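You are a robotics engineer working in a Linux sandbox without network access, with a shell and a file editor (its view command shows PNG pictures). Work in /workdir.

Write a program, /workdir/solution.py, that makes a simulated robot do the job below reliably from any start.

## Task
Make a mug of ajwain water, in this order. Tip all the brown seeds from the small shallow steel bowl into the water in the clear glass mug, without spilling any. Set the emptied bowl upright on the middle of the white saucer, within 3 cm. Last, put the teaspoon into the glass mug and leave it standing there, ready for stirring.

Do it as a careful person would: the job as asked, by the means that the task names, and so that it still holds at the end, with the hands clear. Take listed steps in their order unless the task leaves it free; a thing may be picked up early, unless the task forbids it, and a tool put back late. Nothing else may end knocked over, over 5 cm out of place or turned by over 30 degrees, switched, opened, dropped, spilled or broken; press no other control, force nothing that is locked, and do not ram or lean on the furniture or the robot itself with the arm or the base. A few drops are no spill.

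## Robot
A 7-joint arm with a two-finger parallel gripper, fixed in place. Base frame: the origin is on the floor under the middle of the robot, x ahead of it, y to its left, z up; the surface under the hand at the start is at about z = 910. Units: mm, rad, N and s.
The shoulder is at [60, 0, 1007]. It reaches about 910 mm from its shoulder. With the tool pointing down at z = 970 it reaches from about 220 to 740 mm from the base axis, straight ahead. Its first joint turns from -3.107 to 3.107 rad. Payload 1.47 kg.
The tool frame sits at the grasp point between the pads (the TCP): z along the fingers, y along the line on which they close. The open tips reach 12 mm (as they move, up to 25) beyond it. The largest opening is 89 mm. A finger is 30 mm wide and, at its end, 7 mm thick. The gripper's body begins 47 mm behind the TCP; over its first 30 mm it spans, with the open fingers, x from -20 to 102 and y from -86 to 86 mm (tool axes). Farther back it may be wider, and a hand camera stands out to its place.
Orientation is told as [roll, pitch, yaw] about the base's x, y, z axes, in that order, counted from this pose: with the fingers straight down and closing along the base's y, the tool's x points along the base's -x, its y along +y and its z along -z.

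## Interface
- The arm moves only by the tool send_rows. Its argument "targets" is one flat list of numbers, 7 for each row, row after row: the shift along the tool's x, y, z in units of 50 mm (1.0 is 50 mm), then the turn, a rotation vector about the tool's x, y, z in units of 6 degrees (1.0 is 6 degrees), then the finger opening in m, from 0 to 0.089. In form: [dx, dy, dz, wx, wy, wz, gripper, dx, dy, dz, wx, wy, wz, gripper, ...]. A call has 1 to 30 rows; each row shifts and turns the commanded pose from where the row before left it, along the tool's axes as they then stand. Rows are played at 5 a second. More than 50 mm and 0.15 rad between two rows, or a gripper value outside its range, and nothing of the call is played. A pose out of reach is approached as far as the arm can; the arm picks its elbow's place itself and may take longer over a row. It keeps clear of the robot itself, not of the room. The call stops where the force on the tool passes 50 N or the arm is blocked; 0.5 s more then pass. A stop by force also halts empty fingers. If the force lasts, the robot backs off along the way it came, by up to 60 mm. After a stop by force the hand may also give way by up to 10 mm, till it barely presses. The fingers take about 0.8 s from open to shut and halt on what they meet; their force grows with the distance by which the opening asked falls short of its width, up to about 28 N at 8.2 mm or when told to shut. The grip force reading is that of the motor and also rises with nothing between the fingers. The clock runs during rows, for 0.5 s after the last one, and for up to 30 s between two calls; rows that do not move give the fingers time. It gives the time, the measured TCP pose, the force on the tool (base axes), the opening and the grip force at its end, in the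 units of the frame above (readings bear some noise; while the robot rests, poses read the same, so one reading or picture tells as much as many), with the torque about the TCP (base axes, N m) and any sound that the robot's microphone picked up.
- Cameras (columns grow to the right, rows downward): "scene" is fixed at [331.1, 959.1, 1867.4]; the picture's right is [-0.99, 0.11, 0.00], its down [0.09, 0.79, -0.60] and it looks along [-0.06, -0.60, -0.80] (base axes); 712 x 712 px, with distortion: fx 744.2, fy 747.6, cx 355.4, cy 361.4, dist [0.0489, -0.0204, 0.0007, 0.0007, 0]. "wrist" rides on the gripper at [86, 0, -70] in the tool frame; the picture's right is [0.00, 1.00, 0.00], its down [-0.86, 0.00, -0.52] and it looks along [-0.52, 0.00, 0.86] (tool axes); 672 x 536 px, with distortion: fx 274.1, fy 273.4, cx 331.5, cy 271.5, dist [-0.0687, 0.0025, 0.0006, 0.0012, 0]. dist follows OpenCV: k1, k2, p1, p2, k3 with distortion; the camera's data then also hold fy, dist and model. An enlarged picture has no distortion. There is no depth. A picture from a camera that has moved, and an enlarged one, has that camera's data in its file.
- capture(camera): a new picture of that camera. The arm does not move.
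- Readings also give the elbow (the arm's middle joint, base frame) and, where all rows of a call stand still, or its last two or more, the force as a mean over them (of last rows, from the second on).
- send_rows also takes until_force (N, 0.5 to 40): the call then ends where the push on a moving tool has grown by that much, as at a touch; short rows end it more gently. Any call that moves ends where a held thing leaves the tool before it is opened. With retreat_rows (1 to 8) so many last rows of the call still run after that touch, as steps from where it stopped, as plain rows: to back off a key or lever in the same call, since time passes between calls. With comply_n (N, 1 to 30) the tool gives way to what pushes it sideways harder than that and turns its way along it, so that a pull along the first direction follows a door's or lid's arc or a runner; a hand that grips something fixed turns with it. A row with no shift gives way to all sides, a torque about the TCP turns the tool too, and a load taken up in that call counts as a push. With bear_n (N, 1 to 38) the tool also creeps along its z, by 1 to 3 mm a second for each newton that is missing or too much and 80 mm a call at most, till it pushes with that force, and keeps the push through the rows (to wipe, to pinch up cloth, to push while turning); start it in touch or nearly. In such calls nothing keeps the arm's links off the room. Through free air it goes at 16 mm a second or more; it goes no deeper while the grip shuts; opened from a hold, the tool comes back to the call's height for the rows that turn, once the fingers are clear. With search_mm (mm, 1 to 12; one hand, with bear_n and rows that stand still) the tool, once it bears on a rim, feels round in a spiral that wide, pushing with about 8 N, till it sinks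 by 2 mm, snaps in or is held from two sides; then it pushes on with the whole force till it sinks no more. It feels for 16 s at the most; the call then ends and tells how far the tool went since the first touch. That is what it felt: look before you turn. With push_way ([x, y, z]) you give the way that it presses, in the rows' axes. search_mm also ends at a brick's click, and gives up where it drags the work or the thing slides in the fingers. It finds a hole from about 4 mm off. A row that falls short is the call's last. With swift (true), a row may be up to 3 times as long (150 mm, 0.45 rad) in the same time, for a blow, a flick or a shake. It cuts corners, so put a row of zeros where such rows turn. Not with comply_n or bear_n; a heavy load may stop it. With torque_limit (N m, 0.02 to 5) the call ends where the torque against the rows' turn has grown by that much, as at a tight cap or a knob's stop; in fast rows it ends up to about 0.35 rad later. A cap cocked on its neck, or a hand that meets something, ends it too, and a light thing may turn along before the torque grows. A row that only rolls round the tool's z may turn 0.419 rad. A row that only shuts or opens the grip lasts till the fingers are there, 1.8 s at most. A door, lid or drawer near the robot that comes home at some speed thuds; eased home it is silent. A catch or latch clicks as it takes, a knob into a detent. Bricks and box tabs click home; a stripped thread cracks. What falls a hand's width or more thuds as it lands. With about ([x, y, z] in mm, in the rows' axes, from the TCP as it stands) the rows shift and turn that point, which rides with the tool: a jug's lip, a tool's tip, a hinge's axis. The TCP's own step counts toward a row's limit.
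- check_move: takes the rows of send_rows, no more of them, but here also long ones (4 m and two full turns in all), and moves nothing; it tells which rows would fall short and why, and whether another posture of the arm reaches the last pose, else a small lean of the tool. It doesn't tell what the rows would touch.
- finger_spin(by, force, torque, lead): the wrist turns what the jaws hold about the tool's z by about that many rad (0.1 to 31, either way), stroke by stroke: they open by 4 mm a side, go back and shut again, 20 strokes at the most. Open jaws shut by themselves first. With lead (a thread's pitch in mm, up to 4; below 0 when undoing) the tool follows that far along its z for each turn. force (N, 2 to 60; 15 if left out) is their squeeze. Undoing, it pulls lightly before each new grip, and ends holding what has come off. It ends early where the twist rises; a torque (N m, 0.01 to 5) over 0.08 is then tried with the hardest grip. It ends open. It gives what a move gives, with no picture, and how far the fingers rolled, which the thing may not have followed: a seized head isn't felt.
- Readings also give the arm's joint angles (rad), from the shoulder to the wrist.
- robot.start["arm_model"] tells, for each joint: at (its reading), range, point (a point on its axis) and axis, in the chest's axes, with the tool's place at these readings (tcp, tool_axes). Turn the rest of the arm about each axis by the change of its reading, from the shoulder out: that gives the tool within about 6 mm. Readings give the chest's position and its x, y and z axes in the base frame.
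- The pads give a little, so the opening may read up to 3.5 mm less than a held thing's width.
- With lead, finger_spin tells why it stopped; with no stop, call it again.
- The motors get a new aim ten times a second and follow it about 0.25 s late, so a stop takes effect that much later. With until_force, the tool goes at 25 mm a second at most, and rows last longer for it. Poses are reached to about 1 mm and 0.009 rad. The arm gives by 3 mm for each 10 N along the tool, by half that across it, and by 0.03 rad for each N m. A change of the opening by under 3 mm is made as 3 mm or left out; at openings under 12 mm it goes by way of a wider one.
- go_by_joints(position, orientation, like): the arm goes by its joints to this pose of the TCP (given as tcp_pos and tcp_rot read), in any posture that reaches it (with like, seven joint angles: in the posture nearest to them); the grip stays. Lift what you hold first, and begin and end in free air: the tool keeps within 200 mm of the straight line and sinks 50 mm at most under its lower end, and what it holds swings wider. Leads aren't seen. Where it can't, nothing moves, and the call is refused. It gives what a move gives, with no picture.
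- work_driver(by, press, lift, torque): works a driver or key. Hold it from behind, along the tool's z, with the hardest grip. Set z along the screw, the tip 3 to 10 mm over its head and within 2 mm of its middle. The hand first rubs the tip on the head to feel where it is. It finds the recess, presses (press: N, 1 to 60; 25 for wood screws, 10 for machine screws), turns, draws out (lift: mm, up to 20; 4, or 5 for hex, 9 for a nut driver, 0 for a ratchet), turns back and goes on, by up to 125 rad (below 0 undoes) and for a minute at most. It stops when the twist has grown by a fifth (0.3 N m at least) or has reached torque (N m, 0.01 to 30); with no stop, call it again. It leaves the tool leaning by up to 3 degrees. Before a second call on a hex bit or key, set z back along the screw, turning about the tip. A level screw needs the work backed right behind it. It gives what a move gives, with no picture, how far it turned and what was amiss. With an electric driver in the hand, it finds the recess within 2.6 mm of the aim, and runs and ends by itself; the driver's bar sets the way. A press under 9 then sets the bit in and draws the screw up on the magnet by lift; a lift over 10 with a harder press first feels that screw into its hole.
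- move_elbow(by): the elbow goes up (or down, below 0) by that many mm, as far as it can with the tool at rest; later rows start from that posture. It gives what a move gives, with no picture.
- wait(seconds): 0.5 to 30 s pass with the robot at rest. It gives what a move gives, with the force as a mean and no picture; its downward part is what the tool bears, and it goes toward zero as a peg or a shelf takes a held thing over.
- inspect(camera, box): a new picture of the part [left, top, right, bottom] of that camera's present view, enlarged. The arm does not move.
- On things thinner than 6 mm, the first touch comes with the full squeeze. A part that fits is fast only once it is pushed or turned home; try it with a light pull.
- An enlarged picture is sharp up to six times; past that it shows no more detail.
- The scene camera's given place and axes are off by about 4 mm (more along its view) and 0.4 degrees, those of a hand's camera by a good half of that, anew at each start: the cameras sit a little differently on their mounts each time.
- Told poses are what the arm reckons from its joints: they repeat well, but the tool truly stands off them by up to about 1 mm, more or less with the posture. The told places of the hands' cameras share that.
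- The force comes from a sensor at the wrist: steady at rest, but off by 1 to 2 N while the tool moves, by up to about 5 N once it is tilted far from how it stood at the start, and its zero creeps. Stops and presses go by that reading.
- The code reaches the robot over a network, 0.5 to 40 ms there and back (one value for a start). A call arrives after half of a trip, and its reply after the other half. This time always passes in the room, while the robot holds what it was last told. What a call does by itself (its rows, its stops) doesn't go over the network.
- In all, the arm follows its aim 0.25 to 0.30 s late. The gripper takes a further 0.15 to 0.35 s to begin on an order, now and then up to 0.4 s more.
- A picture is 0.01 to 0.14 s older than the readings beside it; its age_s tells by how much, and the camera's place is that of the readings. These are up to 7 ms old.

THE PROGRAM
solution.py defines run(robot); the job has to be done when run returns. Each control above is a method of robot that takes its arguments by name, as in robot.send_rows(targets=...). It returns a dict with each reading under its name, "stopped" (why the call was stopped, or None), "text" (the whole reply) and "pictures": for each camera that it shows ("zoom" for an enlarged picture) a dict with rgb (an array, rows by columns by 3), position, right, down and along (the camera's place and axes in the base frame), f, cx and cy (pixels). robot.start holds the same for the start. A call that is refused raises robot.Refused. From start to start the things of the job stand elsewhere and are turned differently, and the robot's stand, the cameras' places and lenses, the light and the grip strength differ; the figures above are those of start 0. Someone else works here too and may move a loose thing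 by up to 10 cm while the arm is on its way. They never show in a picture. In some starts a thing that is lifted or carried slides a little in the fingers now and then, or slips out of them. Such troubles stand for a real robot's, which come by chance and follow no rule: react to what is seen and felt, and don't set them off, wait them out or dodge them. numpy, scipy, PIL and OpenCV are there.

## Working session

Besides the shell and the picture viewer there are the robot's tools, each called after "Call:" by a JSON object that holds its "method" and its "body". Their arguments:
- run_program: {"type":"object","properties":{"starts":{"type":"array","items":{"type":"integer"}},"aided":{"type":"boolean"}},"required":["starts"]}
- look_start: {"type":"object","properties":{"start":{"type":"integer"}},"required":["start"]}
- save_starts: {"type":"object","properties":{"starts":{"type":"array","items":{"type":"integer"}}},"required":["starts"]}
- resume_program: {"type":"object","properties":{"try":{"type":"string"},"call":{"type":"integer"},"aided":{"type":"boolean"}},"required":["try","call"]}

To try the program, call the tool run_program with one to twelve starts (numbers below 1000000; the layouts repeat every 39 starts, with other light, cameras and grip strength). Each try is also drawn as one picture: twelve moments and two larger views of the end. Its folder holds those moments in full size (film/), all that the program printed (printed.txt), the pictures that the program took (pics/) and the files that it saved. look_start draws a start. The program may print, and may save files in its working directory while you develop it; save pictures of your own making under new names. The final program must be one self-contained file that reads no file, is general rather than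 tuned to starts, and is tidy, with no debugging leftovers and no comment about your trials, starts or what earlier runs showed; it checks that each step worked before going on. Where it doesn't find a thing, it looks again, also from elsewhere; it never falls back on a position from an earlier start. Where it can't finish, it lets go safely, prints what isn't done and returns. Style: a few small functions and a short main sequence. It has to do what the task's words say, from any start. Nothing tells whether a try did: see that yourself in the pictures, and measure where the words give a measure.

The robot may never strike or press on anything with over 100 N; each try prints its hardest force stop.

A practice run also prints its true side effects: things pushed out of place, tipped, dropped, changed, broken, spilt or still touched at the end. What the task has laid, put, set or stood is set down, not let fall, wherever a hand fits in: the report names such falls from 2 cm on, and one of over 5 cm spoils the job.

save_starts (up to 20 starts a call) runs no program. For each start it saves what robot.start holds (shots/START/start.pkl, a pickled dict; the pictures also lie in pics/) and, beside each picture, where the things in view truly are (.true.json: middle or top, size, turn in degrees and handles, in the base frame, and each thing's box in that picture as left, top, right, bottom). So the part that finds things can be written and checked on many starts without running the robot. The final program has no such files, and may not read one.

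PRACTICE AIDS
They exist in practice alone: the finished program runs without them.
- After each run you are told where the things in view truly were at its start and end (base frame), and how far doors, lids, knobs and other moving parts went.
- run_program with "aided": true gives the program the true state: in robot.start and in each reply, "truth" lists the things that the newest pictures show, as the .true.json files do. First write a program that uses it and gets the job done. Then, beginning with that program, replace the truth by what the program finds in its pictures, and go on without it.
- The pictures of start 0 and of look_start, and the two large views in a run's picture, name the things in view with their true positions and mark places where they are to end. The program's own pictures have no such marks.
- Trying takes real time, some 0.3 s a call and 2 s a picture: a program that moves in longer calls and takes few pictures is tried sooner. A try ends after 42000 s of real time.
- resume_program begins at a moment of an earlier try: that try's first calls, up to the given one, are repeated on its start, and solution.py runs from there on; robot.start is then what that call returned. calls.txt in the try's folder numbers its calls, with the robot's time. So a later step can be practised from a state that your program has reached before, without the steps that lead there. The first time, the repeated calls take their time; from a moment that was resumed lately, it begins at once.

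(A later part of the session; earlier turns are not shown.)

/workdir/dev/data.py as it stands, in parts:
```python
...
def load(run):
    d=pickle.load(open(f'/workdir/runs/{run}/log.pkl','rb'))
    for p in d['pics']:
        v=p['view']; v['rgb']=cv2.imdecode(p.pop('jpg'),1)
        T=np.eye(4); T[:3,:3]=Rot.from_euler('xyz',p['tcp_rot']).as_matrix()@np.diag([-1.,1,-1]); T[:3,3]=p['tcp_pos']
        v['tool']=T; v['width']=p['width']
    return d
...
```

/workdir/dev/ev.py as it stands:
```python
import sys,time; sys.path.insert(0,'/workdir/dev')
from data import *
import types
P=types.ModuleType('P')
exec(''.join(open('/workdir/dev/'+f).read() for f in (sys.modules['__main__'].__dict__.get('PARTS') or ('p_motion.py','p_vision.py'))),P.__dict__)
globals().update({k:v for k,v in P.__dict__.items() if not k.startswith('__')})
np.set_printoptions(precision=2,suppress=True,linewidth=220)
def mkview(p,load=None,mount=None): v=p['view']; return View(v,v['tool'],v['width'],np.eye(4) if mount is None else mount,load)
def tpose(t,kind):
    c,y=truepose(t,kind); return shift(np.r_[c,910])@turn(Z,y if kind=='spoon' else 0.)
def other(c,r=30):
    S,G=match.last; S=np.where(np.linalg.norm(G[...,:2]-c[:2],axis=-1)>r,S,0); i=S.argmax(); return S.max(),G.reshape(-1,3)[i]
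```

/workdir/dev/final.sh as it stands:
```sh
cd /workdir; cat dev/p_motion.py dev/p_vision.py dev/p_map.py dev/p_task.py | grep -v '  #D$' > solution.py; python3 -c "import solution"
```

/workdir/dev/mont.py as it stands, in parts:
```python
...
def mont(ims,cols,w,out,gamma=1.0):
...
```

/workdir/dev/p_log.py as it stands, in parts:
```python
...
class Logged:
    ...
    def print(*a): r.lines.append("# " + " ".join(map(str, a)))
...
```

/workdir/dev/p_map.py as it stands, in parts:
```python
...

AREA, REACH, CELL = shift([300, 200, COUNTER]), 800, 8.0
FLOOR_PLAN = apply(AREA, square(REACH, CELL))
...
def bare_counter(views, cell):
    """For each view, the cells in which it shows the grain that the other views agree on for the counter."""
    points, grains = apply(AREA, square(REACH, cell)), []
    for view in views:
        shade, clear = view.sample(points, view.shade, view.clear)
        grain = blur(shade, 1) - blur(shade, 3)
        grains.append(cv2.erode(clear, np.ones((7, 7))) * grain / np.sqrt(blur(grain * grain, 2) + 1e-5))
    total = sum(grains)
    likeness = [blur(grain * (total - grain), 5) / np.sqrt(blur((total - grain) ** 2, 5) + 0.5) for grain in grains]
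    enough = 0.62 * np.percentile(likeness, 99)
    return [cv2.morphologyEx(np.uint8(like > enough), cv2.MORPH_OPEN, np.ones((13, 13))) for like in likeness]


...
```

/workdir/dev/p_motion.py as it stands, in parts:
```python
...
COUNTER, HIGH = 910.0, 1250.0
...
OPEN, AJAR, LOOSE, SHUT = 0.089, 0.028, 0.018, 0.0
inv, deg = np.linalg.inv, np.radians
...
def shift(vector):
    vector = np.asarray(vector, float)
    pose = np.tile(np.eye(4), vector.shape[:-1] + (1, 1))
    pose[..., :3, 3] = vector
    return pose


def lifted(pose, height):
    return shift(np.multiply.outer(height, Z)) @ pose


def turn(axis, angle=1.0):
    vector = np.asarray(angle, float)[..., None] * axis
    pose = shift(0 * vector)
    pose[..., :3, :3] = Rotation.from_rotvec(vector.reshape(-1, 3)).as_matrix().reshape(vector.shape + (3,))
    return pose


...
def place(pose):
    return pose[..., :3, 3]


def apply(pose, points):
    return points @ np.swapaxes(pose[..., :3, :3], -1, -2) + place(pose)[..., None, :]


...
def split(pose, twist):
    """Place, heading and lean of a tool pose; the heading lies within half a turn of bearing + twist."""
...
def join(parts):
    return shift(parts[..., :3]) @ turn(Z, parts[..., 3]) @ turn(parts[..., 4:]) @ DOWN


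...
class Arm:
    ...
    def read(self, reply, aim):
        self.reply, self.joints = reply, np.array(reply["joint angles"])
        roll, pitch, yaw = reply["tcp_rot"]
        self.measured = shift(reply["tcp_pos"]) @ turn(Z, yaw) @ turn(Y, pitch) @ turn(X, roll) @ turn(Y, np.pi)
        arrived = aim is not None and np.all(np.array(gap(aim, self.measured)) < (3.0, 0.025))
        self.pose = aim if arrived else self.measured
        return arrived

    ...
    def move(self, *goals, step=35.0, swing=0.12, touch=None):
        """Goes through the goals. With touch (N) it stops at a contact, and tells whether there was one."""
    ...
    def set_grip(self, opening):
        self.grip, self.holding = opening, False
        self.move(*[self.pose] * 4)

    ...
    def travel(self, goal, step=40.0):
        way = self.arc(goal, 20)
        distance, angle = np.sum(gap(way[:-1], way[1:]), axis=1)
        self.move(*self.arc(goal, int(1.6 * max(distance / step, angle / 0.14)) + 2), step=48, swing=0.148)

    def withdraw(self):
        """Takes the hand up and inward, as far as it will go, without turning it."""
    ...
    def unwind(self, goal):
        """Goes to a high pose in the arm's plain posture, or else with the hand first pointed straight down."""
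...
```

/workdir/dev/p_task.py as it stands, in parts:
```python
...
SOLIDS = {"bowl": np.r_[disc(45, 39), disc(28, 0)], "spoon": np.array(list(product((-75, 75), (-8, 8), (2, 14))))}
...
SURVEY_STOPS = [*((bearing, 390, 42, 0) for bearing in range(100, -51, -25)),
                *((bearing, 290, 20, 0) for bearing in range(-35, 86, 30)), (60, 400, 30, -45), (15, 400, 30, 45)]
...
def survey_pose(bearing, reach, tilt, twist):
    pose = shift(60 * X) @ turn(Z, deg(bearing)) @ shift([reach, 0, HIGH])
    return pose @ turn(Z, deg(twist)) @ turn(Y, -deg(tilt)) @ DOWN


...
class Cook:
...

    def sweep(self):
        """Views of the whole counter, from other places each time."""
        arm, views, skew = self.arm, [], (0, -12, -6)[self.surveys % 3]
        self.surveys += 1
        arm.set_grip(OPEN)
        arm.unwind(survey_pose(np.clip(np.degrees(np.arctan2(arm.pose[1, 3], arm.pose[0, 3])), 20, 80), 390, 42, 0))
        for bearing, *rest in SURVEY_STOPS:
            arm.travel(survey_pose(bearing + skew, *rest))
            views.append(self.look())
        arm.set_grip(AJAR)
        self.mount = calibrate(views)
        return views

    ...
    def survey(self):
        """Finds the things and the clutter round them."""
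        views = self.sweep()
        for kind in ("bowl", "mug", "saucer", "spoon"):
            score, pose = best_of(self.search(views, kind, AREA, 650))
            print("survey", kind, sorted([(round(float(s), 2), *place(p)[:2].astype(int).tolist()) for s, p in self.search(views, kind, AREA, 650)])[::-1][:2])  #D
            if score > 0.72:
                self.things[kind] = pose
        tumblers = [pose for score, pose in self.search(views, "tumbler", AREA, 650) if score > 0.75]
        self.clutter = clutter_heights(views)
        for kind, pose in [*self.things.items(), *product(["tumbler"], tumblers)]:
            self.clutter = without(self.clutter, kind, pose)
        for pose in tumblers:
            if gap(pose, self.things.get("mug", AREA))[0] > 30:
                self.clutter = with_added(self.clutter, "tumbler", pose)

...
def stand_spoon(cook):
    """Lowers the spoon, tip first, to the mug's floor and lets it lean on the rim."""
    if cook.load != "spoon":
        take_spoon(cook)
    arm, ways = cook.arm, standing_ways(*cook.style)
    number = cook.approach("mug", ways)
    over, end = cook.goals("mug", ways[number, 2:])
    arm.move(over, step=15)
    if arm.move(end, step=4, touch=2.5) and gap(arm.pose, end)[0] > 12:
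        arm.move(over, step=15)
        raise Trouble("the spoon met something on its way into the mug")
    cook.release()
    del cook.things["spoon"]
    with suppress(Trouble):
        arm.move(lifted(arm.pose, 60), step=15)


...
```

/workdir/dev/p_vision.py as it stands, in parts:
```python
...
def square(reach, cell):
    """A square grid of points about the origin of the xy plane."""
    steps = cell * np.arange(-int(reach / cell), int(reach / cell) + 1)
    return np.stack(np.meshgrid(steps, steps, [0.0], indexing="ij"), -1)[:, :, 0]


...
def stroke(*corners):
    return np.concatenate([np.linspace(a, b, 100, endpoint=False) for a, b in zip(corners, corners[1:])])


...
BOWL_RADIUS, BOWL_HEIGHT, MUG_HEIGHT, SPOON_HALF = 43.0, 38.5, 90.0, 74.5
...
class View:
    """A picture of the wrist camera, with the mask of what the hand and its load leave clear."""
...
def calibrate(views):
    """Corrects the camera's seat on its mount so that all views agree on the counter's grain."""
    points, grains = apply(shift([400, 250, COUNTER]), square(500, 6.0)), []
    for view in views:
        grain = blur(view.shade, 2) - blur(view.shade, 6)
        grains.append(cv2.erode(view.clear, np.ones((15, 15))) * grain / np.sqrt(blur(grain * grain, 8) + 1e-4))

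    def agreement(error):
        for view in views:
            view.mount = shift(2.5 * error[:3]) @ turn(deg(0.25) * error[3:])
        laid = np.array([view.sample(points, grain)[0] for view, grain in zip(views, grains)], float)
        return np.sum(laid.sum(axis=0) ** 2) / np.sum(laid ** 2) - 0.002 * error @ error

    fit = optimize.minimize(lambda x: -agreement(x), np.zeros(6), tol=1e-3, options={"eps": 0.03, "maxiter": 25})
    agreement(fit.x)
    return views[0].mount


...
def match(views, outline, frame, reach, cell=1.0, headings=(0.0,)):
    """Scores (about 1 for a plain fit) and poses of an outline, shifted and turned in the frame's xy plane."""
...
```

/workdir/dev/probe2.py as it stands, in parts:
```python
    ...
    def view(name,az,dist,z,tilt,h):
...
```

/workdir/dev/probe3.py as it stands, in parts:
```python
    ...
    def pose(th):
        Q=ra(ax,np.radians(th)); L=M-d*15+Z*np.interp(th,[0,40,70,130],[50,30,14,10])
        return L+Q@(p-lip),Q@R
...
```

Call:
{"method": "run_program", "body": {"starts": [20,21,22,23,24,25,26,27,28,29,30,31], "aided": false}}

```text
start 20: the program ran to its end; ended at 424 s after 266 calls; force stops 0; side effects: none; picture: runs/028_start20/film.png
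truly, at the start (base frame, mm): seed bowl middle [661.0, 31.0, 929.0], turned -132.0 degrees; glass mug middle [701.0, -105.0, 955.0], turned -147.0 degrees; saucer middle [396.0, 359.0, 920.0], turned -49.0 degrees; teaspoon middle [369.0, -46.0, 918.0], turned -141.0 degrees; glass mug top [714.0, -97.0, 919.0], turned -147.0 degrees
truly, at the end (base frame, mm): seed bowl middle [392.0, 359.0, 936.0], turned -57.0 degrees; glass mug middle [702.0, -105.0, 955.0], turned -147.0 degrees; saucer middle [396.0, 359.0, 920.0], turned -49.0 degrees; teaspoon middle [741.0, -97.0, 988.0], turned 180.0 degrees; glass mug top [714.0, -97.0, 919.0], turned -147.0 degrees; steel tumbler middle [625.0, -330.0, 957.0], turned -90.0 degrees
truly, parts that move: grinder dial turns from 0 (shut) to 144 (open) degrees: 0 at the start, 0 to 0 on the way, 0 at the end; kettle switch turns from 0 (shut) to 14 (open) degrees: 0 at the start, 0 to 0 on the way, 0 at the end; kettle lid turns from 0 (shut) to 82 (open) degrees: -0 at the start, -0 to -0 on the way, -0 at the end; kitchen scale tare button slides from 0 (shut) to 2 (open) mm: -0 at the start, -0 to -0 on the way, -0 at the end; top drawer slides from 0 (shut) to 475 (open) mm: 0 at the start, 0 to 0 on the way, 0 at the end
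Trouble while trying to stand the spoon in the mug: it slipped out of the fingers.
Trouble while trying to see that the spoon stands there: the spoon is not to be seen.
Trouble while trying to see that the spoon stands there: the spoon is not to be seen.
Trouble while trying to see that the spoon stands there: the spoon is not to be seen.
Not done: see that the spoon stands there

start 21: the program ran to its end; ended at 163 s after 100 calls; force stops 0; side effects: none; picture: runs/028_start21/film.png
truly, at the start (base frame, mm): seed bowl middle [427.0, -282.0, 929.0], turned -86.0 degrees; glass mug middle [697.0, -22.0, 955.0], turned -82.0 degrees; saucer middle [355.0, 443.0, 920.0], turned 135.0 degrees; teaspoon middle [484.0, -107.0, 918.0], turned -72.0 degrees
truly, at the end (base frame, mm): seed bowl middle [355.0, 443.0, 936.0], turned 21.0 degrees; glass mug middle [697.0, -22.0, 955.0], turned -82.0 degrees; saucer middle [355.0, 443.0, 920.0], turned 135.0 degrees; teaspoon middle [703.0, 6.0, 978.0], turned -131.0 degrees
truly, parts that move: kettle switch turns from 0 (shut) to 14 (open) degrees: 0 at the start, 0 to 0 on the way, 0 at the end; kettle lid turns from 0 (shut) to 82 (open) degrees: -0 at the start, -0 to -0 on the way, -0 at the end; grinder dial turns from 0 (shut) to 144 (open) degrees: 0 at the start, 0 to 0 on the way, 0 at the end; kitchen scale tare button slides from 0 (shut) to 2 (open) mm: -0 at the start, -0 to -0 on the way, -0 at the end; top drawer slides from 0 (shut) to 475 (open) mm: 0 at the start, 0 to 0 on the way, 0 at the end; grinder rotor turns from 0 (shut) to 360 (open) degrees: 0 at the start, 0 to 0 on the way, 0 at the end
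The ajwain water is ready for stirring.

start 22: the program ran to its end; ended at 207 s after 141 calls; force stops 0; side effects: none; picture: runs/028_start22/film.png
truly, at the start (base frame, mm): seed bowl middle [462.0, 532.0, 929.0], turned 86.0 degrees; glass mug middle [340.0, 665.0, 955.0], turned 125.0 degrees; saucer middle [138.0, 531.0, 920.0], turned -136.0 degrees; teaspoon middle [355.0, 296.0, 918.0], turned 122.0 degrees; glass mug top [349.0, 653.0, 919.0], turned 125.0 degrees
truly, at the end (base frame, mm): seed bowl middle [137.0, 528.0, 936.0], turned 73.0 degrees; glass mug middle [340.0, 665.0, 955.0], turned 125.0 degrees; saucer middle [138.0, 531.0, 920.0], turned -136.0 degrees; teaspoon middle [360.0, 662.0, 978.0], turned -139.0 degrees
truly, parts that move: kettle switch turns from 0 (shut) to 14 (open) degrees: 0 at the start, 0 to 0 on the way, 0 at the end; grinder dial turns from 0 (shut) to 144 (open) degrees: 0 at the start, 0 to 0 on the way, 0 at the end; kettle lid turns from 0 (shut) to 82 (open) degrees: -0 at the start, -0 to -0 on the way, -0 at the end; kitchen scale tare button slides from 0 (shut) to 2 (open) mm: -0 at the start, -0 to -0 on the way, -0 at the end; left counter cupboard door turns from 0 (shut) to 108 (open) degrees: 0 at the start, 0 to 0 on the way, 0 at the end
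Trouble while trying to see that the spoon stands there: there is no free way to the mug.
The ajwain water is ready for stirring.

start 23: the program ran to its end; ended at 152 s after 98 calls; force stops 0; side effects: none; picture: runs/028_start23/film.png
truly, at the start (base frame, mm): seed bowl middle [593.0, 345.0, 929.0], turned 169.0 degrees; glass mug middle [371.0, 446.0, 955.0], turned 60.0 degrees; saucer middle [4.0, 581.0, 920.0], turned -91.0 degrees; teaspoon middle [566.0, 202.0, 918.0], turned 162.0 degrees
truly, at the end (base frame, mm): seed bowl middle [5.0, 575.0, 936.0], turned -57.0 degrees; glass mug middle [371.0, 446.0, 955.0], turned 60.0 degrees; saucer middle [4.0, 581.0, 920.0], turned -91.0 degrees; teaspoon middle [378.0, 433.0, 978.0], turned 179.0 degrees; glass mug top [363.0, 433.0, 919.0], turned 60.0 degrees
truly, parts that move: kettle switch turns from 0 (shut) to 14 (open) degrees: 0 at the start, 0 to 0 on the way, 0 at the end; grinder dial turns from 0 (shut) to 144 (open) degrees: 0 at the start, 0 to 0 on the way, 0 at the end; kettle lid turns from 0 (shut) to 82 (open) degrees: -0 at the start, -0 to -0 on the way, -0 at the end; kitchen scale tare button slides from 0 (shut) to 2 (open) mm: -0 at the start, -0 to -0 on the way, -0 at the end; induction plate heat dial turns from 210 (shut) to 0 (open) degrees: 210 at the start, 210 to 210 on the way, 210 at the end
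The ajwain water is ready for stirring.

start 24: the program ran to its end; ended at 172 s after 114 calls; force stops 0; side effects: none; picture: runs/028_start24/film.png
truly, at the start (base frame, mm): seed bowl middle [546.0, 310.0, 929.0], turned -139.0 degrees; glass mug middle [537.0, 465.0, 955.0], turned 33.0 degrees; saucer middle [90.0, 607.0, 920.0], turned 23.0 degrees; teaspoon middle [626.0, 125.0, 918.0], turned 28.0 degrees
truly, at the end (base frame, mm): seed bowl middle [88.0, 602.0, 936.0], turned -121.0 degrees; glass mug middle [537.0, 465.0, 955.0], turned 33.0 degrees; saucer middle [90.0, 607.0, 920.0], turned 23.0 degrees; teaspoon middle [534.0, 469.0, 978.0], turned -118.0 degrees; glass mug top [524.0, 457.0, 919.0], turned 33.0 degrees; steel tumbler middle [675.0, 280.0, 957.0], turned -45.0 degrees
truly, parts that move: kettle switch turns from 0 (shut) to 14 (open) degrees: 0 at the start, 0 to 0 on the way, 0 at the end; kettle lid turns from 0 (shut) to 82 (open) degrees: -0 at the start, -0 to -0 on the way, -0 at the end; grinder dial turns from 0 (shut) to 144 (open) degrees: 0 at the start, 0 to 0 on the way, 0 at the end; kitchen scale tare button slides from 0 (shut) to 2 (open) mm: -0 at the start, -0 to -0 on the way, -0 at the end; top drawer slides from 0 (shut) to 475 (open) mm: 0 at the start, 0 to 0 on the way, 0 at the end; induction plate heat dial turns from 210 (shut) to 0 (open) degrees: 210 at the start, 210 to 210 on the way, 210 at the end
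The ajwain water is ready for stirring.

start 25: the program ran to its end; ended at 152 s after 99 calls; force stops 0; side effects: none; picture: runs/028_start25/film.png
truly, at the start (base frame, mm): seed bowl middle [599.0, 425.0, 929.0], turned 148.0 degrees; glass mug middle [391.0, 381.0, 955.0], turned -157.0 degrees; saucer middle [148.0, 571.0, 920.0], turned 101.0 degrees; teaspoon middle [690.0, 150.0, 918.0], turned 83.0 degrees; glass mug top [405.0, 387.0, 919.0], turned -157.0 degrees
truly, at the end (base frame, mm): seed bowl middle [152.0, 571.0, 936.0], turned -90.0 degrees; glass mug middle [391.0, 381.0, 955.0], turned -157.0 degrees; saucer middle [148.0, 571.0, 920.0], turned 101.0 degrees; teaspoon middle [401.0, 401.0, 978.0], turned -74.0 degrees; glass mug top [405.0, 387.0, 919.0], turned -157.0 degrees
truly, parts that move: kettle switch turns from 0 (shut) to 14 (open) degrees: 0 at the start, 0 to 0 on the way, 0 at the end; kettle lid turns from 0 (shut) to 82 (open) degrees: -0 at the start, -0 to -0 on the way, -0 at the end; grinder dial turns from 0 (shut) to 144 (open) degrees: 0 at the start, 0 to 0 on the way, 0 at the end; kitchen scale tare button slides from 0 (shut) to 2 (open) mm: -0 at the start, -0 to -0 on the way, -0 at the end; narrow unit drawer slides from 0 (shut) to 475 (open) mm: 0 at the start, 0 to 0 on the way, 0 at the end; induction plate heat dial turns from 210 (shut) to 0 (open) degrees: 210 at the start, 210 to 210 on the way, 210 at the end
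The ajwain water is ready for stirring.

start 26: the program ran to its end; ended at 162 s after 113 calls; force stops 0; side effects: none; picture: runs/028_start26/film.png
truly, at the start (base frame, mm): seed bowl middle [363.0, 336.0, 929.0], turned 166.0 degrees; glass mug middle [303.0, 588.0, 955.0], turned -32.0 degrees; saucer middle [10.0, 569.0, 920.0], turned -140.0 degrees; teaspoon middle [624.0, 77.0, 918.0], turned 45.0 degrees; glass mug top [290.0, 596.0, 919.0], turned -32.0 degrees
truly, at the end (base frame, mm): seed bowl middle [11.0, 567.0, 936.0], turned 133.0 degrees; glass mug middle [303.0, 588.0, 955.0], turned -32.0 degrees; saucer middle [10.0, 569.0, 920.0], turned -140.0 degrees; teaspoon middle [303.0, 604.0, 978.0], turned -153.0 degrees; glass mug top [290.0, 596.0, 919.0], turned -32.0 degrees; steel tumbler middle [155.0, 721.0, 957.0], turned -45.0 degrees
truly, parts that move: kettle switch turns from 0 (shut) to 14 (open) degrees: 0 at the start, 0 to 0 on the way, 0 at the end; grinder dial turns from 0 (shut) to 144 (open) degrees: 0 at the start, 0 to 0 on the way, 0 at the end; kettle lid turns from 0 (shut) to 82 (open) degrees: -0 at the start, -0 to -0 on the way, -0 at the end; kitchen scale tare button slides from 0 (shut) to 2 (open) mm: -0 at the start, -0 to -0 on the way, -0 at the end; induction plate heat dial turns from 210 (shut) to 0 (open) degrees: 210 at the start, 210 to 210 on the way, 210 at the end
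The ajwain water is ready for stirring.

start 27: the program ran to its end; ended at 147 s after 98 calls; force stops 0; side effects: none; picture: runs/028_start27/film.png
truly, at the start (base frame, mm): seed bowl middle [618.0, 282.0, 929.0], turned 157.0 degrees; glass mug middle [510.0, 432.0, 955.0], turned 25.0 degrees; saucer middle [314.0, 352.0, 920.0], turned -92.0 degrees; teaspoon middle [399.0, 108.0, 918.0], turned -54.0 degrees
truly, at the end (base frame, mm): seed bowl middle [309.0, 351.0, 936.0], turned 158.0 degrees; glass mug middle [510.0, 432.0, 955.0], turned 25.0 degrees; saucer middle [314.0, 352.0, 920.0], turned -92.0 degrees; teaspoon middle [497.0, 441.0, 978.0], turned -93.0 degrees; glass mug top [496.0, 426.0, 919.0], turned 25.0 degrees; kettle switch middle [524.0, 598.0, 948.0], turned to 0.0 degrees (shut 0.0, open 14.0); kettle lid middle [565.0, 687.0, 1105.0], turned to -0.0 degrees (shut 0.0, open 82.0); steel tumbler middle [226.0, 651.0, 957.0], turned -45.0 degrees; grinder dial middle [368.0, 695.0, 982.0], turned to 0.0 degrees (shut 0.0, open 144.0)
truly, parts that move: kettle switch turns from 0 (shut) to 14 (open) degrees: 0 at the start, 0 to 0 on the way, 0 at the end; kettle lid turns from 0 (shut) to 82 (open) degrees: -0 at the start, -0 to -0 on the way, -0 at the end; grinder dial turns from 0 (shut) to 144 (open) degrees: 0 at the start, 0 to 0 on the way, 0 at the end; right counter cupboard door turns from 0 (shut) to 108 (open) degrees: 0 at the start, 0 to 0 on the way, 0 at the end
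The ajwain water is ready for stirring.

start 28: the program ran to its end; ended at 144 s after 97 calls; force stops 0; side effects: none; picture: runs/028_start28/film.png
truly, at the start (base frame, mm): seed bowl middle [577.0, 417.0, 929.0], turned 3.0 degrees; glass mug middle [455.0, 298.0, 955.0], turned -73.0 degrees; saucer middle [338.0, 434.0, 920.0], turned 68.0 degrees; teaspoon middle [547.0, 82.0, 918.0], turned 147.0 degrees
truly, at the end (base frame, mm): seed bowl middle [334.0, 433.0, 936.0], turned 63.0 degrees; glass mug middle [455.0, 298.0, 955.0], turned -73.0 degrees; saucer middle [338.0, 434.0, 920.0], turned 68.0 degrees; teaspoon middle [463.0, 319.0, 978.0], turned -154.0 degrees
truly, parts that move: kettle switch turns from 0 (shut) to 14 (open) degrees: 0 at the start, 0 to 0 on the way, 0 at the end; kettle lid turns from 0 (shut) to 82 (open) degrees: -0 at the start, -0 to -0 on the way, -0 at the end; grinder dial turns from 0 (shut) to 144 (open) degrees: 0 at the start, 0 to 0 on the way, 0 at the end; kitchen scale tare button slides from 0 (shut) to 2 (open) mm: -0 at the start, -0 to -0 on the way, -0 at the end; right counter cupboard door turns from 0 (shut) to 108 (open) degrees: 0 at the start, 0 to 0 on the way, 0 at the end
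The ajwain water is ready for stirring.

start 29: the program ran to its end; ended at 149 s after 97 calls; force stops 0; side effects: none; picture: runs/028_start29/film.png
truly, at the start (base frame, mm): seed bowl middle [496.0, 294.0, 929.0], turned -19.0 degrees; glass mug middle [425.0, 480.0, 955.0], turned -56.0 degrees; saucer middle [159.0, 450.0, 920.0], turned 15.0 degrees; teaspoon middle [627.0, 345.0, 918.0], turned 102.0 degrees; glass mug top [417.0, 492.0, 919.0], turned -56.0 degrees
truly, at the end (base frame, mm): seed bowl middle [161.0, 450.0, 936.0], turned 146.0 degrees; glass mug middle [425.0, 480.0, 955.0], turned -56.0 degrees; saucer middle [159.0, 450.0, 920.0], turned 15.0 degrees; teaspoon middle [432.0, 495.0, 978.0], turned -176.0 degrees; glass mug top [417.0, 492.0, 919.0], turned -56.0 degrees
truly, parts that move: kettle switch turns from 0 (shut) to 14 (open) degrees: 0 at the start, 0 to 0 on the way, 0 at the end; kettle lid turns from 0 (shut) to 82 (open) degrees: -0 at the start, -0 to -0 on the way, -0 at the end; grinder dial turns from 0 (shut) to 144 (open) degrees: 0 at the start, 0 to 0 on the way, 0 at the end; kitchen scale tare button slides from 0 (shut) to 2 (open) mm: -0 at the start, -0 to -0 on the way, -0 at the end
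The ajwain water is ready for stirring.

start 30: the program ran to its end; ended at 167 s after 115 calls; force stops 0; side effects: none; picture: runs/028_start30/film.png
truly, at the start (base frame, mm): seed bowl middle [502.0, -32.0, 929.0], turned -173.0 degrees; glass mug middle [674.0, 108.0, 955.0], turned -105.0 degrees; saucer middle [585.0, 356.0, 920.0], turned -174.0 degrees; teaspoon middle [440.0, -250.0, 918.0], turned -30.0 degrees; glass mug top [678.0, 123.0, 919.0], turned -105.0 degrees
truly, at the end (base frame, mm): seed bowl middle [585.0, 355.0, 936.0], turned -83.0 degrees; glass mug middle [674.0, 108.0, 955.0], turned -105.0 degrees; saucer middle [585.0, 356.0, 920.0], turned -174.0 degrees; teaspoon middle [684.0, 137.0, 978.0], turned -111.0 degrees; glass mug top [678.0, 123.0, 919.0], turned -105.0 degrees
truly, parts that move: kettle switch turns from 0 (shut) to 14 (open) degrees: 0 at the start, 0 to 0 on the way, 0 at the end; grinder dial turns from 0 (shut) to 144 (open) degrees: 0 at the start, 0 to 0 on the way, 0 at the end; kitchen scale tare button slides from 0 (shut) to 2 (open) mm: -0 at the start, -0 to -0 on the way, -0 at the end; kettle lid turns from 0 (shut) to 82 (open) degrees: -0 at the start, -0 to -0 on the way, -0 at the end
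The ajwain water is ready for stirring.

start 31: the program ran to its end; ended at 546 s after 318 calls; force stops 0; side effects: none; picture: runs/028_start31/film.png
truly, at the start (base frame, mm): seed bowl middle [185.0, -338.0, 929.0], turned -167.0 degrees; glass mug middle [517.0, -404.0, 955.0], turned 70.0 degrees; saucer middle [557.0, -27.0, 920.0], turned 146.0 degrees; teaspoon middle [202.0, -540.0, 918.0], turned -45.0 degrees; glass mug top [512.0, -419.0, 919.0], turned 70.0 degrees
truly, at the end (base frame, mm): seed bowl middle [556.0, -26.0, 936.0], turned -27.0 degrees; glass mug middle [517.0, -404.0, 955.0], turned 70.0 degrees; saucer middle [557.0, -27.0, 920.0], turned 146.0 degrees; teaspoon middle [202.0, -540.0, 918.0], turned -45.0 degrees; glass mug top [512.0, -419.0, 919.0], turned 70.0 degrees; steel tumbler middle [686.0, -191.0, 957.0], turned -135.0 degrees
truly, parts that move: grinder dial turns from 0 (shut) to 144 (open) degrees: 0 at the start, 0 to 0 on the way, 0 at the end; kettle switch turns from 0 (shut) to 14 (open) degrees: 0 at the start, 0 to 0 on the way, 0 at the end; kettle lid turns from 0 (shut) to 82 (open) degrees: -0 at the start, -0 to -0 on the way, -0 at the end; kitchen scale tare button slides from 0 (shut) to 2 (open) mm: -0 at the start, -0 to -0 on the way, -0 at the end; top drawer slides from 0 (shut) to 475 (open) mm: 0 at the start, 0 to 0 on the way, 0 at the end
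Trouble while trying to stand the spoon in the mug: the spoon is not to be seen.
Trouble while trying to stand the spoon in the mug: the spoon is not to be seen.
Trouble while trying to stand the spoon in the mug: the spoon is not to be seen.
Trouble while trying to stand the spoon in the mug: the spoon is not to be seen.
Trouble while trying to stand the spoon in the mug: the spoon is not to be seen.
Trouble while trying to stand the spoon in the mug: the spoon is not to be seen.
Trouble while trying to stand the spoon in the mug: the spoon is not to be seen.
Trouble while trying to stand the spoon in the mug: the spoon is not to be seen.
Not done: stand the spoon in the mug; see that the spoon stands there
```

```bash
cd /workdir; ls runs/028_start20/pics | tr '\n' ' ' | sed 's/[0-9]*_wrist.json//g' | tr -s ' ' | cut -c1-1800; echo; python3 - <<'EOF'
import json,glob,numpy as np,pickle,re
out=[]
for d in sorted(glob.glob('/workdir/runs/028_start*')+glob.glob('/workdir/runs/01[78]_start*'),key=lambda s:int(s.split('start')[1])%39):
    f=sorted(glob.glob(d+'/pics/*wrist.json'))[0]; j=json.load(open(f))
    out.append(f"{int(d.split('start')[1])%39}:{f[-14:-11]}:{np.degrees(np.arctan2(j['position'][1],j['position'][0])):.0f}")
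print(' '.join(out))
print(open('/workdir/runs/028_start31/calls.txt').read()[:300]); print(open('/workdir/runs/028_start31/printed.txt').read()[:100])
EOF
```

```text
000_scene.json 000_scene.png 000_wrist.png 005_wrist.png 007_wrist.png 009_wrist.png 012_wrist.png 014_wrist.png 016_wrist.png 019_wrist.png 021_wrist.png 023_wrist.png 026_wrist.png 028_wrist.png 030_wrist.png 033_wrist.png 035_wrist.png 041_wrist.png 045_wrist.png 051_wrist.png 055_wrist.png 058_wrist.png 066_wrist.png 071_wrist.png 074_wrist.png 082_wrist.png 083_wrist.png 089_wrist.png 093_wrist.png 096_wrist.png 112_wrist.png 114_wrist.png 116_wrist.png 118_wrist.png 121_wrist.png 123_wrist.png 125_wrist.png 127_wrist.png 130_wrist.png 132_wrist.png 134_wrist.png 136_wrist.png 139_wrist.png 141_wrist.png 146_wrist.png 148_wrist.png 151_wrist.png 154_wrist.png 159_wrist.png 162_wrist.png 165_wrist.png 172_wrist.png 175_wrist.png 186_wrist.png 190_wrist.png 193_wrist.png 196_wrist.png 205_wrist.png 208_wrist.png 210_wrist.png 212_wrist.png 214_wrist.png 216_wrist.png 218_wrist.png 220_wrist.png 223_wrist.png 225_wrist.png 227_wrist.png 229_wrist.png 231_wrist.png 233_wrist.png 239_wrist.png 242_wrist.png 245_wrist.png 248_wrist.png 257_wrist.png 259_wrist.png 261_wrist.png 263_wrist.png 265_wrist.png 268_wrist.png 270_wrist.png 272_wrist.png 274_wrist.png 276_wrist.png 278_wrist.png 280_wrist.png 282_wrist.png 285_wrist.png 289_wrist.png 292_wrist.png 296_wrist.png 299_wrist.png 

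0:000:95 1:000:70 2:000:49 3:000:71 4:000:106 5:000:75 6:000:89 7:000:99 8:000:29 9:000:45 10:000:22 11:000:35 11:000:59 12:000:100 13:000:32 14:000:50 15:000:52 16:000:83 17:000:-41 18:000:45 19:000:5 20:000:15 21:000:1 22:000:103 23:000:42 24:000:53 25:000:-3 26:000:103 27:000:43 28:000:63 29:000:57 30:000:-15 31:000:-25
1 1.4 s send_rows
2 4.7 s go_by_joints
3 9.4 s send_rows
4 9.4 s capture
5 11.6 s send_rows
6 11.6 s capture
7 13.8 s send_rows
8 13.8 s capture
9 16.0 s send_rows
10 16.0 s capture
11 18.2 s send_rows
12 18.2 s capture
13 20.4 s send_rows
14 20.5 s capture
15 22.6 s send_rows
16 22.7 s capture
17 2
Trouble while trying to stand the spoon in the mug: the spoon is not to be seen.
Trouble while tryin
```

View /workdir/runs/028_start20/film.png

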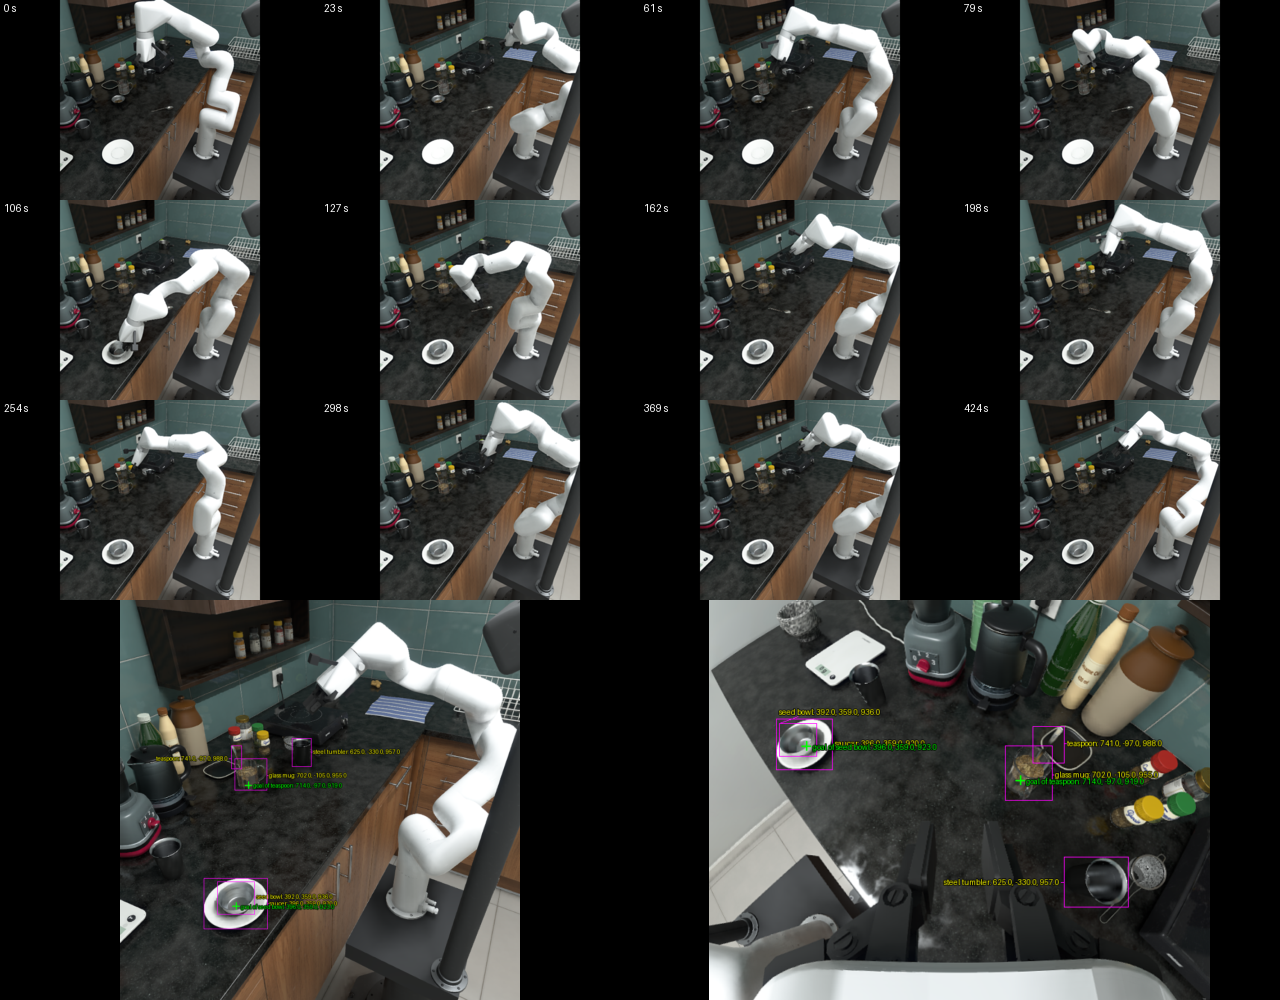

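View /workdir/runs/028_start31/film.png

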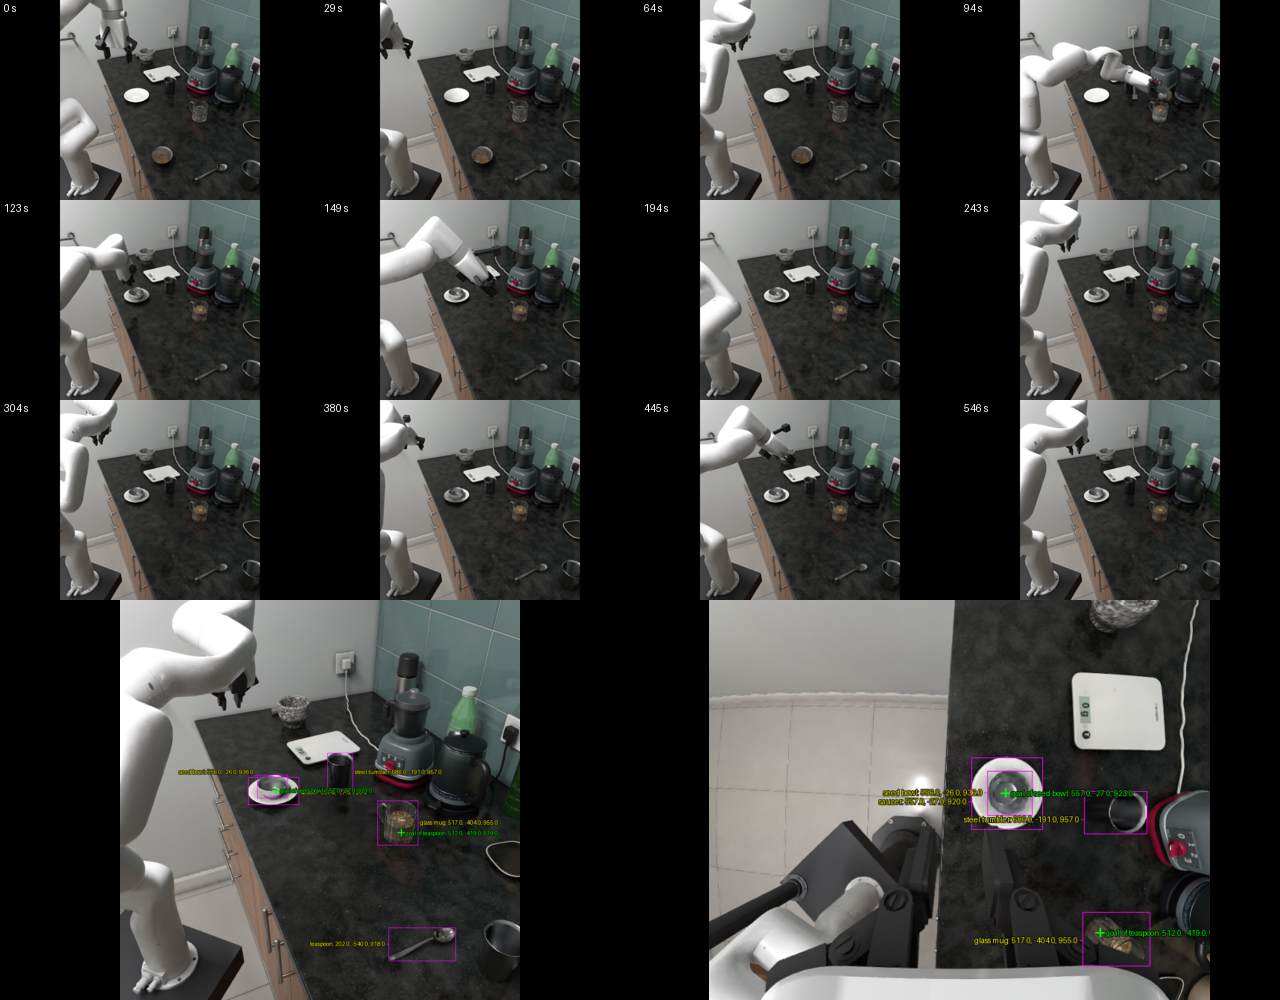

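```bash
cd /workdir; python3 - <<'EOF'
import json,glob,numpy as np,cv2,sys
sys.path.insert(0,'dev'); from mont import mont
out={}
for d in glob.glob('/workdir/runs/028_start*')+glob.glob('/workdir/runs/01[678]_start*'):
    j=json.load(open(d+'/pics/000_scene.json')); p=np.array(j['position']); a=np.array(j['along']); q=p+a*(910-p[2])/a[2]
    out.setdefault(int(d.split('start')[1])%39,[]).append(f"({q[0]:.0f},{q[1]:.0f})")
print(' '.join(f"{k}:{v[0]}" for k,v in sorted(out.items())))
ims=[]
for n in (165,172,175,186,190,193):
    im=cv2.imread(f'runs/028_start20/pics/{n}_wrist.png'); cv2.putText(im,str(n),(5,25),0,0.8,(0,255,255),2); ims.append(im)
mont(ims,3,600,'/tmp/m.png')
EOF
```

```text
0:(196,240) 1:(134,464) 2:(266,351) 3:(491,215) 4:(206,164) 5:(337,272) 6:(378,335) 7:(224,481) 8:(282,254) 9:(393,236) 10:(467,274) 11:(172,480) 12:(225,225) 13:(526,75) 14:(322,127) 15:(275,365) 16:(392,851) 17:(333,-226) 18:(314,39) 19:(222,259) 20:(435,-134) 21:(378,61) 22:(159,451) 23:(221,263) 24:(338,440) 25:(347,247) 26:(250,315) 27:(569,105) 28:(334,353) 29:(312,208) 30:(371,168) 31:(563,-167)
```

View /tmp/m.png

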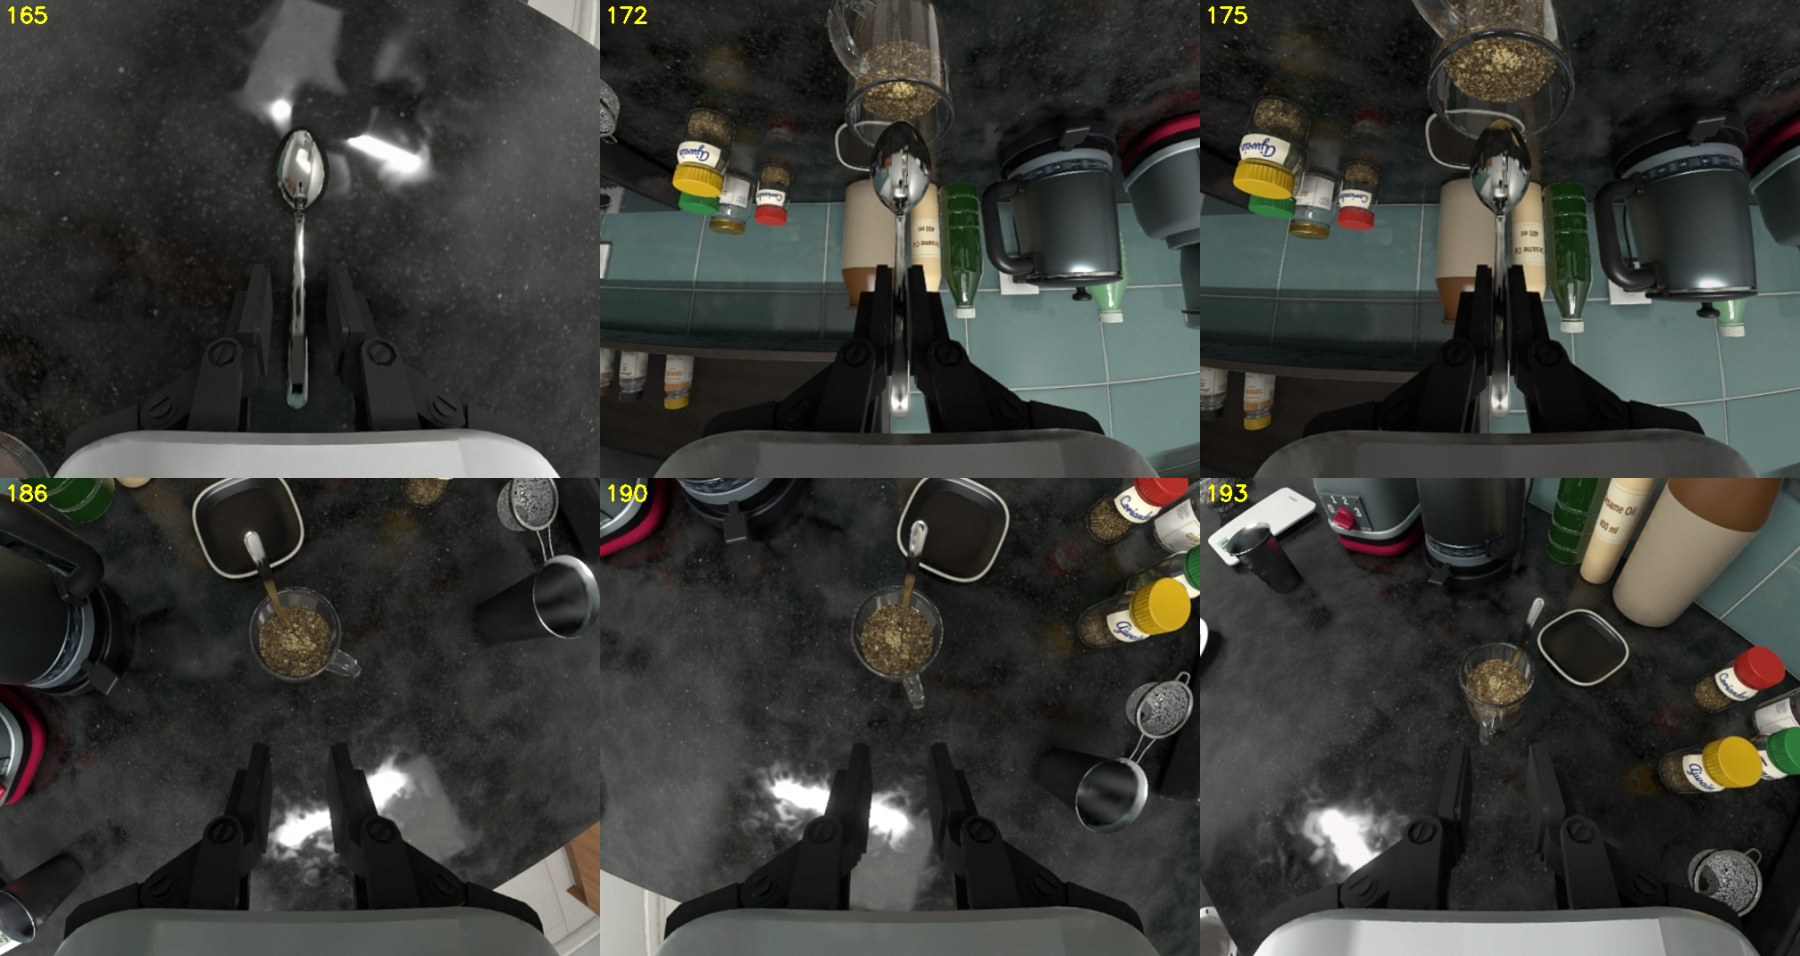

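```bash
cd /workdir; python3 - <<'EOF'
def sub(f,a,b):
    s=open(f).read(); assert s.count(a)==1,(f,a,s.count(a)); open(f,'w').write(s.replace(a,b))
m='dev/p_map.py'; t='dev/p_task.py'; v='dev/p_vision.py'
sub(m,'AREA, REACH, CELL = shift([300, 200, COUNTER]), 800, 8.0','AREA, REACH, CELL = shift([300, 0, COUNTER]), 1000, 8.0')
sub(m,'np.percentile(likeness, 99)','np.percentile(likeness, 99.35)')
sub(v,'''    points, grains = apply(shift([400, 250, COUNTER]), square(500, 6.0)), []
''','''    side = np.sign(sum(view.tool[1, 3] for view in views))
    points, grains = apply(shift([400, 250 * side, COUNTER]), square(500, 6.0)), []
''')
s=open(t).read().replace('AREA, 650','AREA, 850'); open(t,'w').write(s)
sub(t,'''    def sweep(self):
        """Views of the whole counter, from other places each time."""
        arm, views, skew = self.arm, [], (0, -12, -6)[self.surveys % 3]
        self.surveys += 1
        arm.set_grip(OPEN)
        arm.unwind(survey_pose(np.clip(np.degrees(np.arctan2(arm.pose[1, 3], arm.pose[0, 3])), 20, 80), 390, 42, 0))
        for bearing, *rest in SURVEY_STOPS:
            arm.travel(survey_pose(bearing + skew, *rest))
''','''    def working_side(self):
        """Left (1) or right (-1): where the known things stand, or else where the scene camera is aimed."""
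        scene = self.robot.start["pictures"]["scene"]
        eye, along = np.array(scene["position"]), np.array(scene["along"])
        aim = eye + along * (COUNTER - eye[2]) / along[2]
        if self.things:
            return np.copysign(1, sum(pose[1, 3] for pose in self.things.values()))
        return np.copysign(1, aim[1]) * (-1) ** self.surveys

    def sweep(self):
        """Views of the whole counter, from other places each time."""
        arm, views, side, skew = self.arm, [], self.working_side(), (0, -12, -6)[self.surveys % 3]
        arm.set_grip(OPEN)
        arm.unwind(survey_pose(60 * side, 390, 42, 0))
        for bearing, reach, tilt, twist in SURVEY_STOPS:
            arm.travel(survey_pose(side * (bearing + skew), reach, tilt, side * twist))
''')
sub(t,'''        self.mount = calibrate(views)
''','''        self.mount, self.surveys = calibrate(views), self.surveys + 1
''')
sub(t,'''    del cook.things["spoon"]
    with suppress(Trouble):
        arm.move(lifted(arm.pose, 60), step=15)
''','''    del cook.things["spoon"]
    arm.withdraw()
''')
EOF
cat > /tmp/a.py <<'EOF'
PARTS=('p_motion.py','p_vision.py','p_map.py','p_task.py')
exec(open('/workdir/dev/ev.py').read())
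import glob,os,json
SH=[(0, np.r_[np.linspace(33+3j,-48+5.2j,100)],0.8)]
def shaft(view,mug):
    frames = mug @ turn(Z, deg(np.arange(0,360,6)))[:, None] @ shift([-31, 0, MUG_HEIGHT]) @ turn(Y, deg([54, 68]))
    ol=[(0,stroke(33+3j,-48+5j),0.8),(0,stroke(33-3j,-48-5j),0.8)]
    return max(match([view], ol, frame, 3)[0][0] for frame in frames.reshape(-1,4,4))
def fileview(f):
    j=json.load(open(f[:-4]+'.json')); j['rgb']=cv2.imread(f)[...,::-1]
    C=shift(j['position']); C[:3,:3]=np.transpose([j['right'],j['down'],j['along']])
    M=shift([86,0,-70.]); M[:3,:3]=np.transpose([[0,1,0],[-0.856,0,-0.517],[-0.517,0,0.856]])
    return View(j,C@inv(M),28,np.eye(4))
mugs={20:(714,-97),21:(695,-7),22:(349,653),23:(363,433),24:(524,457),25:(405,387),26:(290,596),27:(496,426),28:(451,312),29:(417,492),30:(678,123)}
t0=time.time()
print('pos20',[round(float(shaft(fileview(f'/workdir/runs/028_start20/pics/{n}_wrist.png'),shift([714,-97,910]))),2) for n in (186,190,193,196,239,242)],time.time()-t0)
print('pos',[round(float(shaft(fileview(sorted(glob.glob(f'/workdir/runs/028_start{s}/pics/*wrist.png'))[-1]),shift([*mugs[s],910]))),2) for s in range(21,31)])
for run in ['027_start90','027_start95','027_start87','027_start93','027_start128','027_start94']:
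    d=load(run); o=[]
    for p in d['pics']:
        if p['where'] in ('confirm<stand_spoon','tip_seeds') or 'spoon_stands' in p['where']:
            v=mkview(p,apply(p['held'],SOLIDS[p['load']]) if p['load'] else None,p['mount']); o.append(('P' if 'stands' in p['where'] else 'n')+f"{shaft(v,p['things']['mug']):.2f}")
    # top views of the mug before the spoon is in it
    sv=[p for p in d['pics'] if 'survey' in p['where']][:14]; mug=d['pics'][-1]['things']['mug']
    sv.sort(key=lambda p:np.linalg.norm(np.array(p['view']['position'][:2])-place(mug)[:2]))
    o+=[f"s{shaft(mkview(p,None,d['pics'][-1]['mount']),mug):.2f}" for p in sv[:2]]
    print(run,*o,flush=True)
EOF
python3 /tmp/a.py
```

```text
pos20 [0.75, 0.89, 1.22, 1.22, 0.89, 0.8] 1.7520532608032227
pos [1.11, 1.1, 1.23, 0.91, 1.16, 1.15, 1.06, 1.14, 1.11, 0.99]
027_start90 n1.12 n1.16 n1.11 P1.21 s0.99 s0.89
027_start95 n1.17 n1.12 n1.10 P1.20 s0.83 s0.76
027_start87 n1.19 n0.96 n1.17 P1.01 s0.88 s0.85
027_start93 n1.20 n0.75 n1.21 P1.19 s0.66 s0.65
027_start128 n1.15 n0.72 n1.21 P1.22 s0.41 s0.71
027_start94 n0.30 n0.72 n1.20 P1.23 s0.89 s0.81
```

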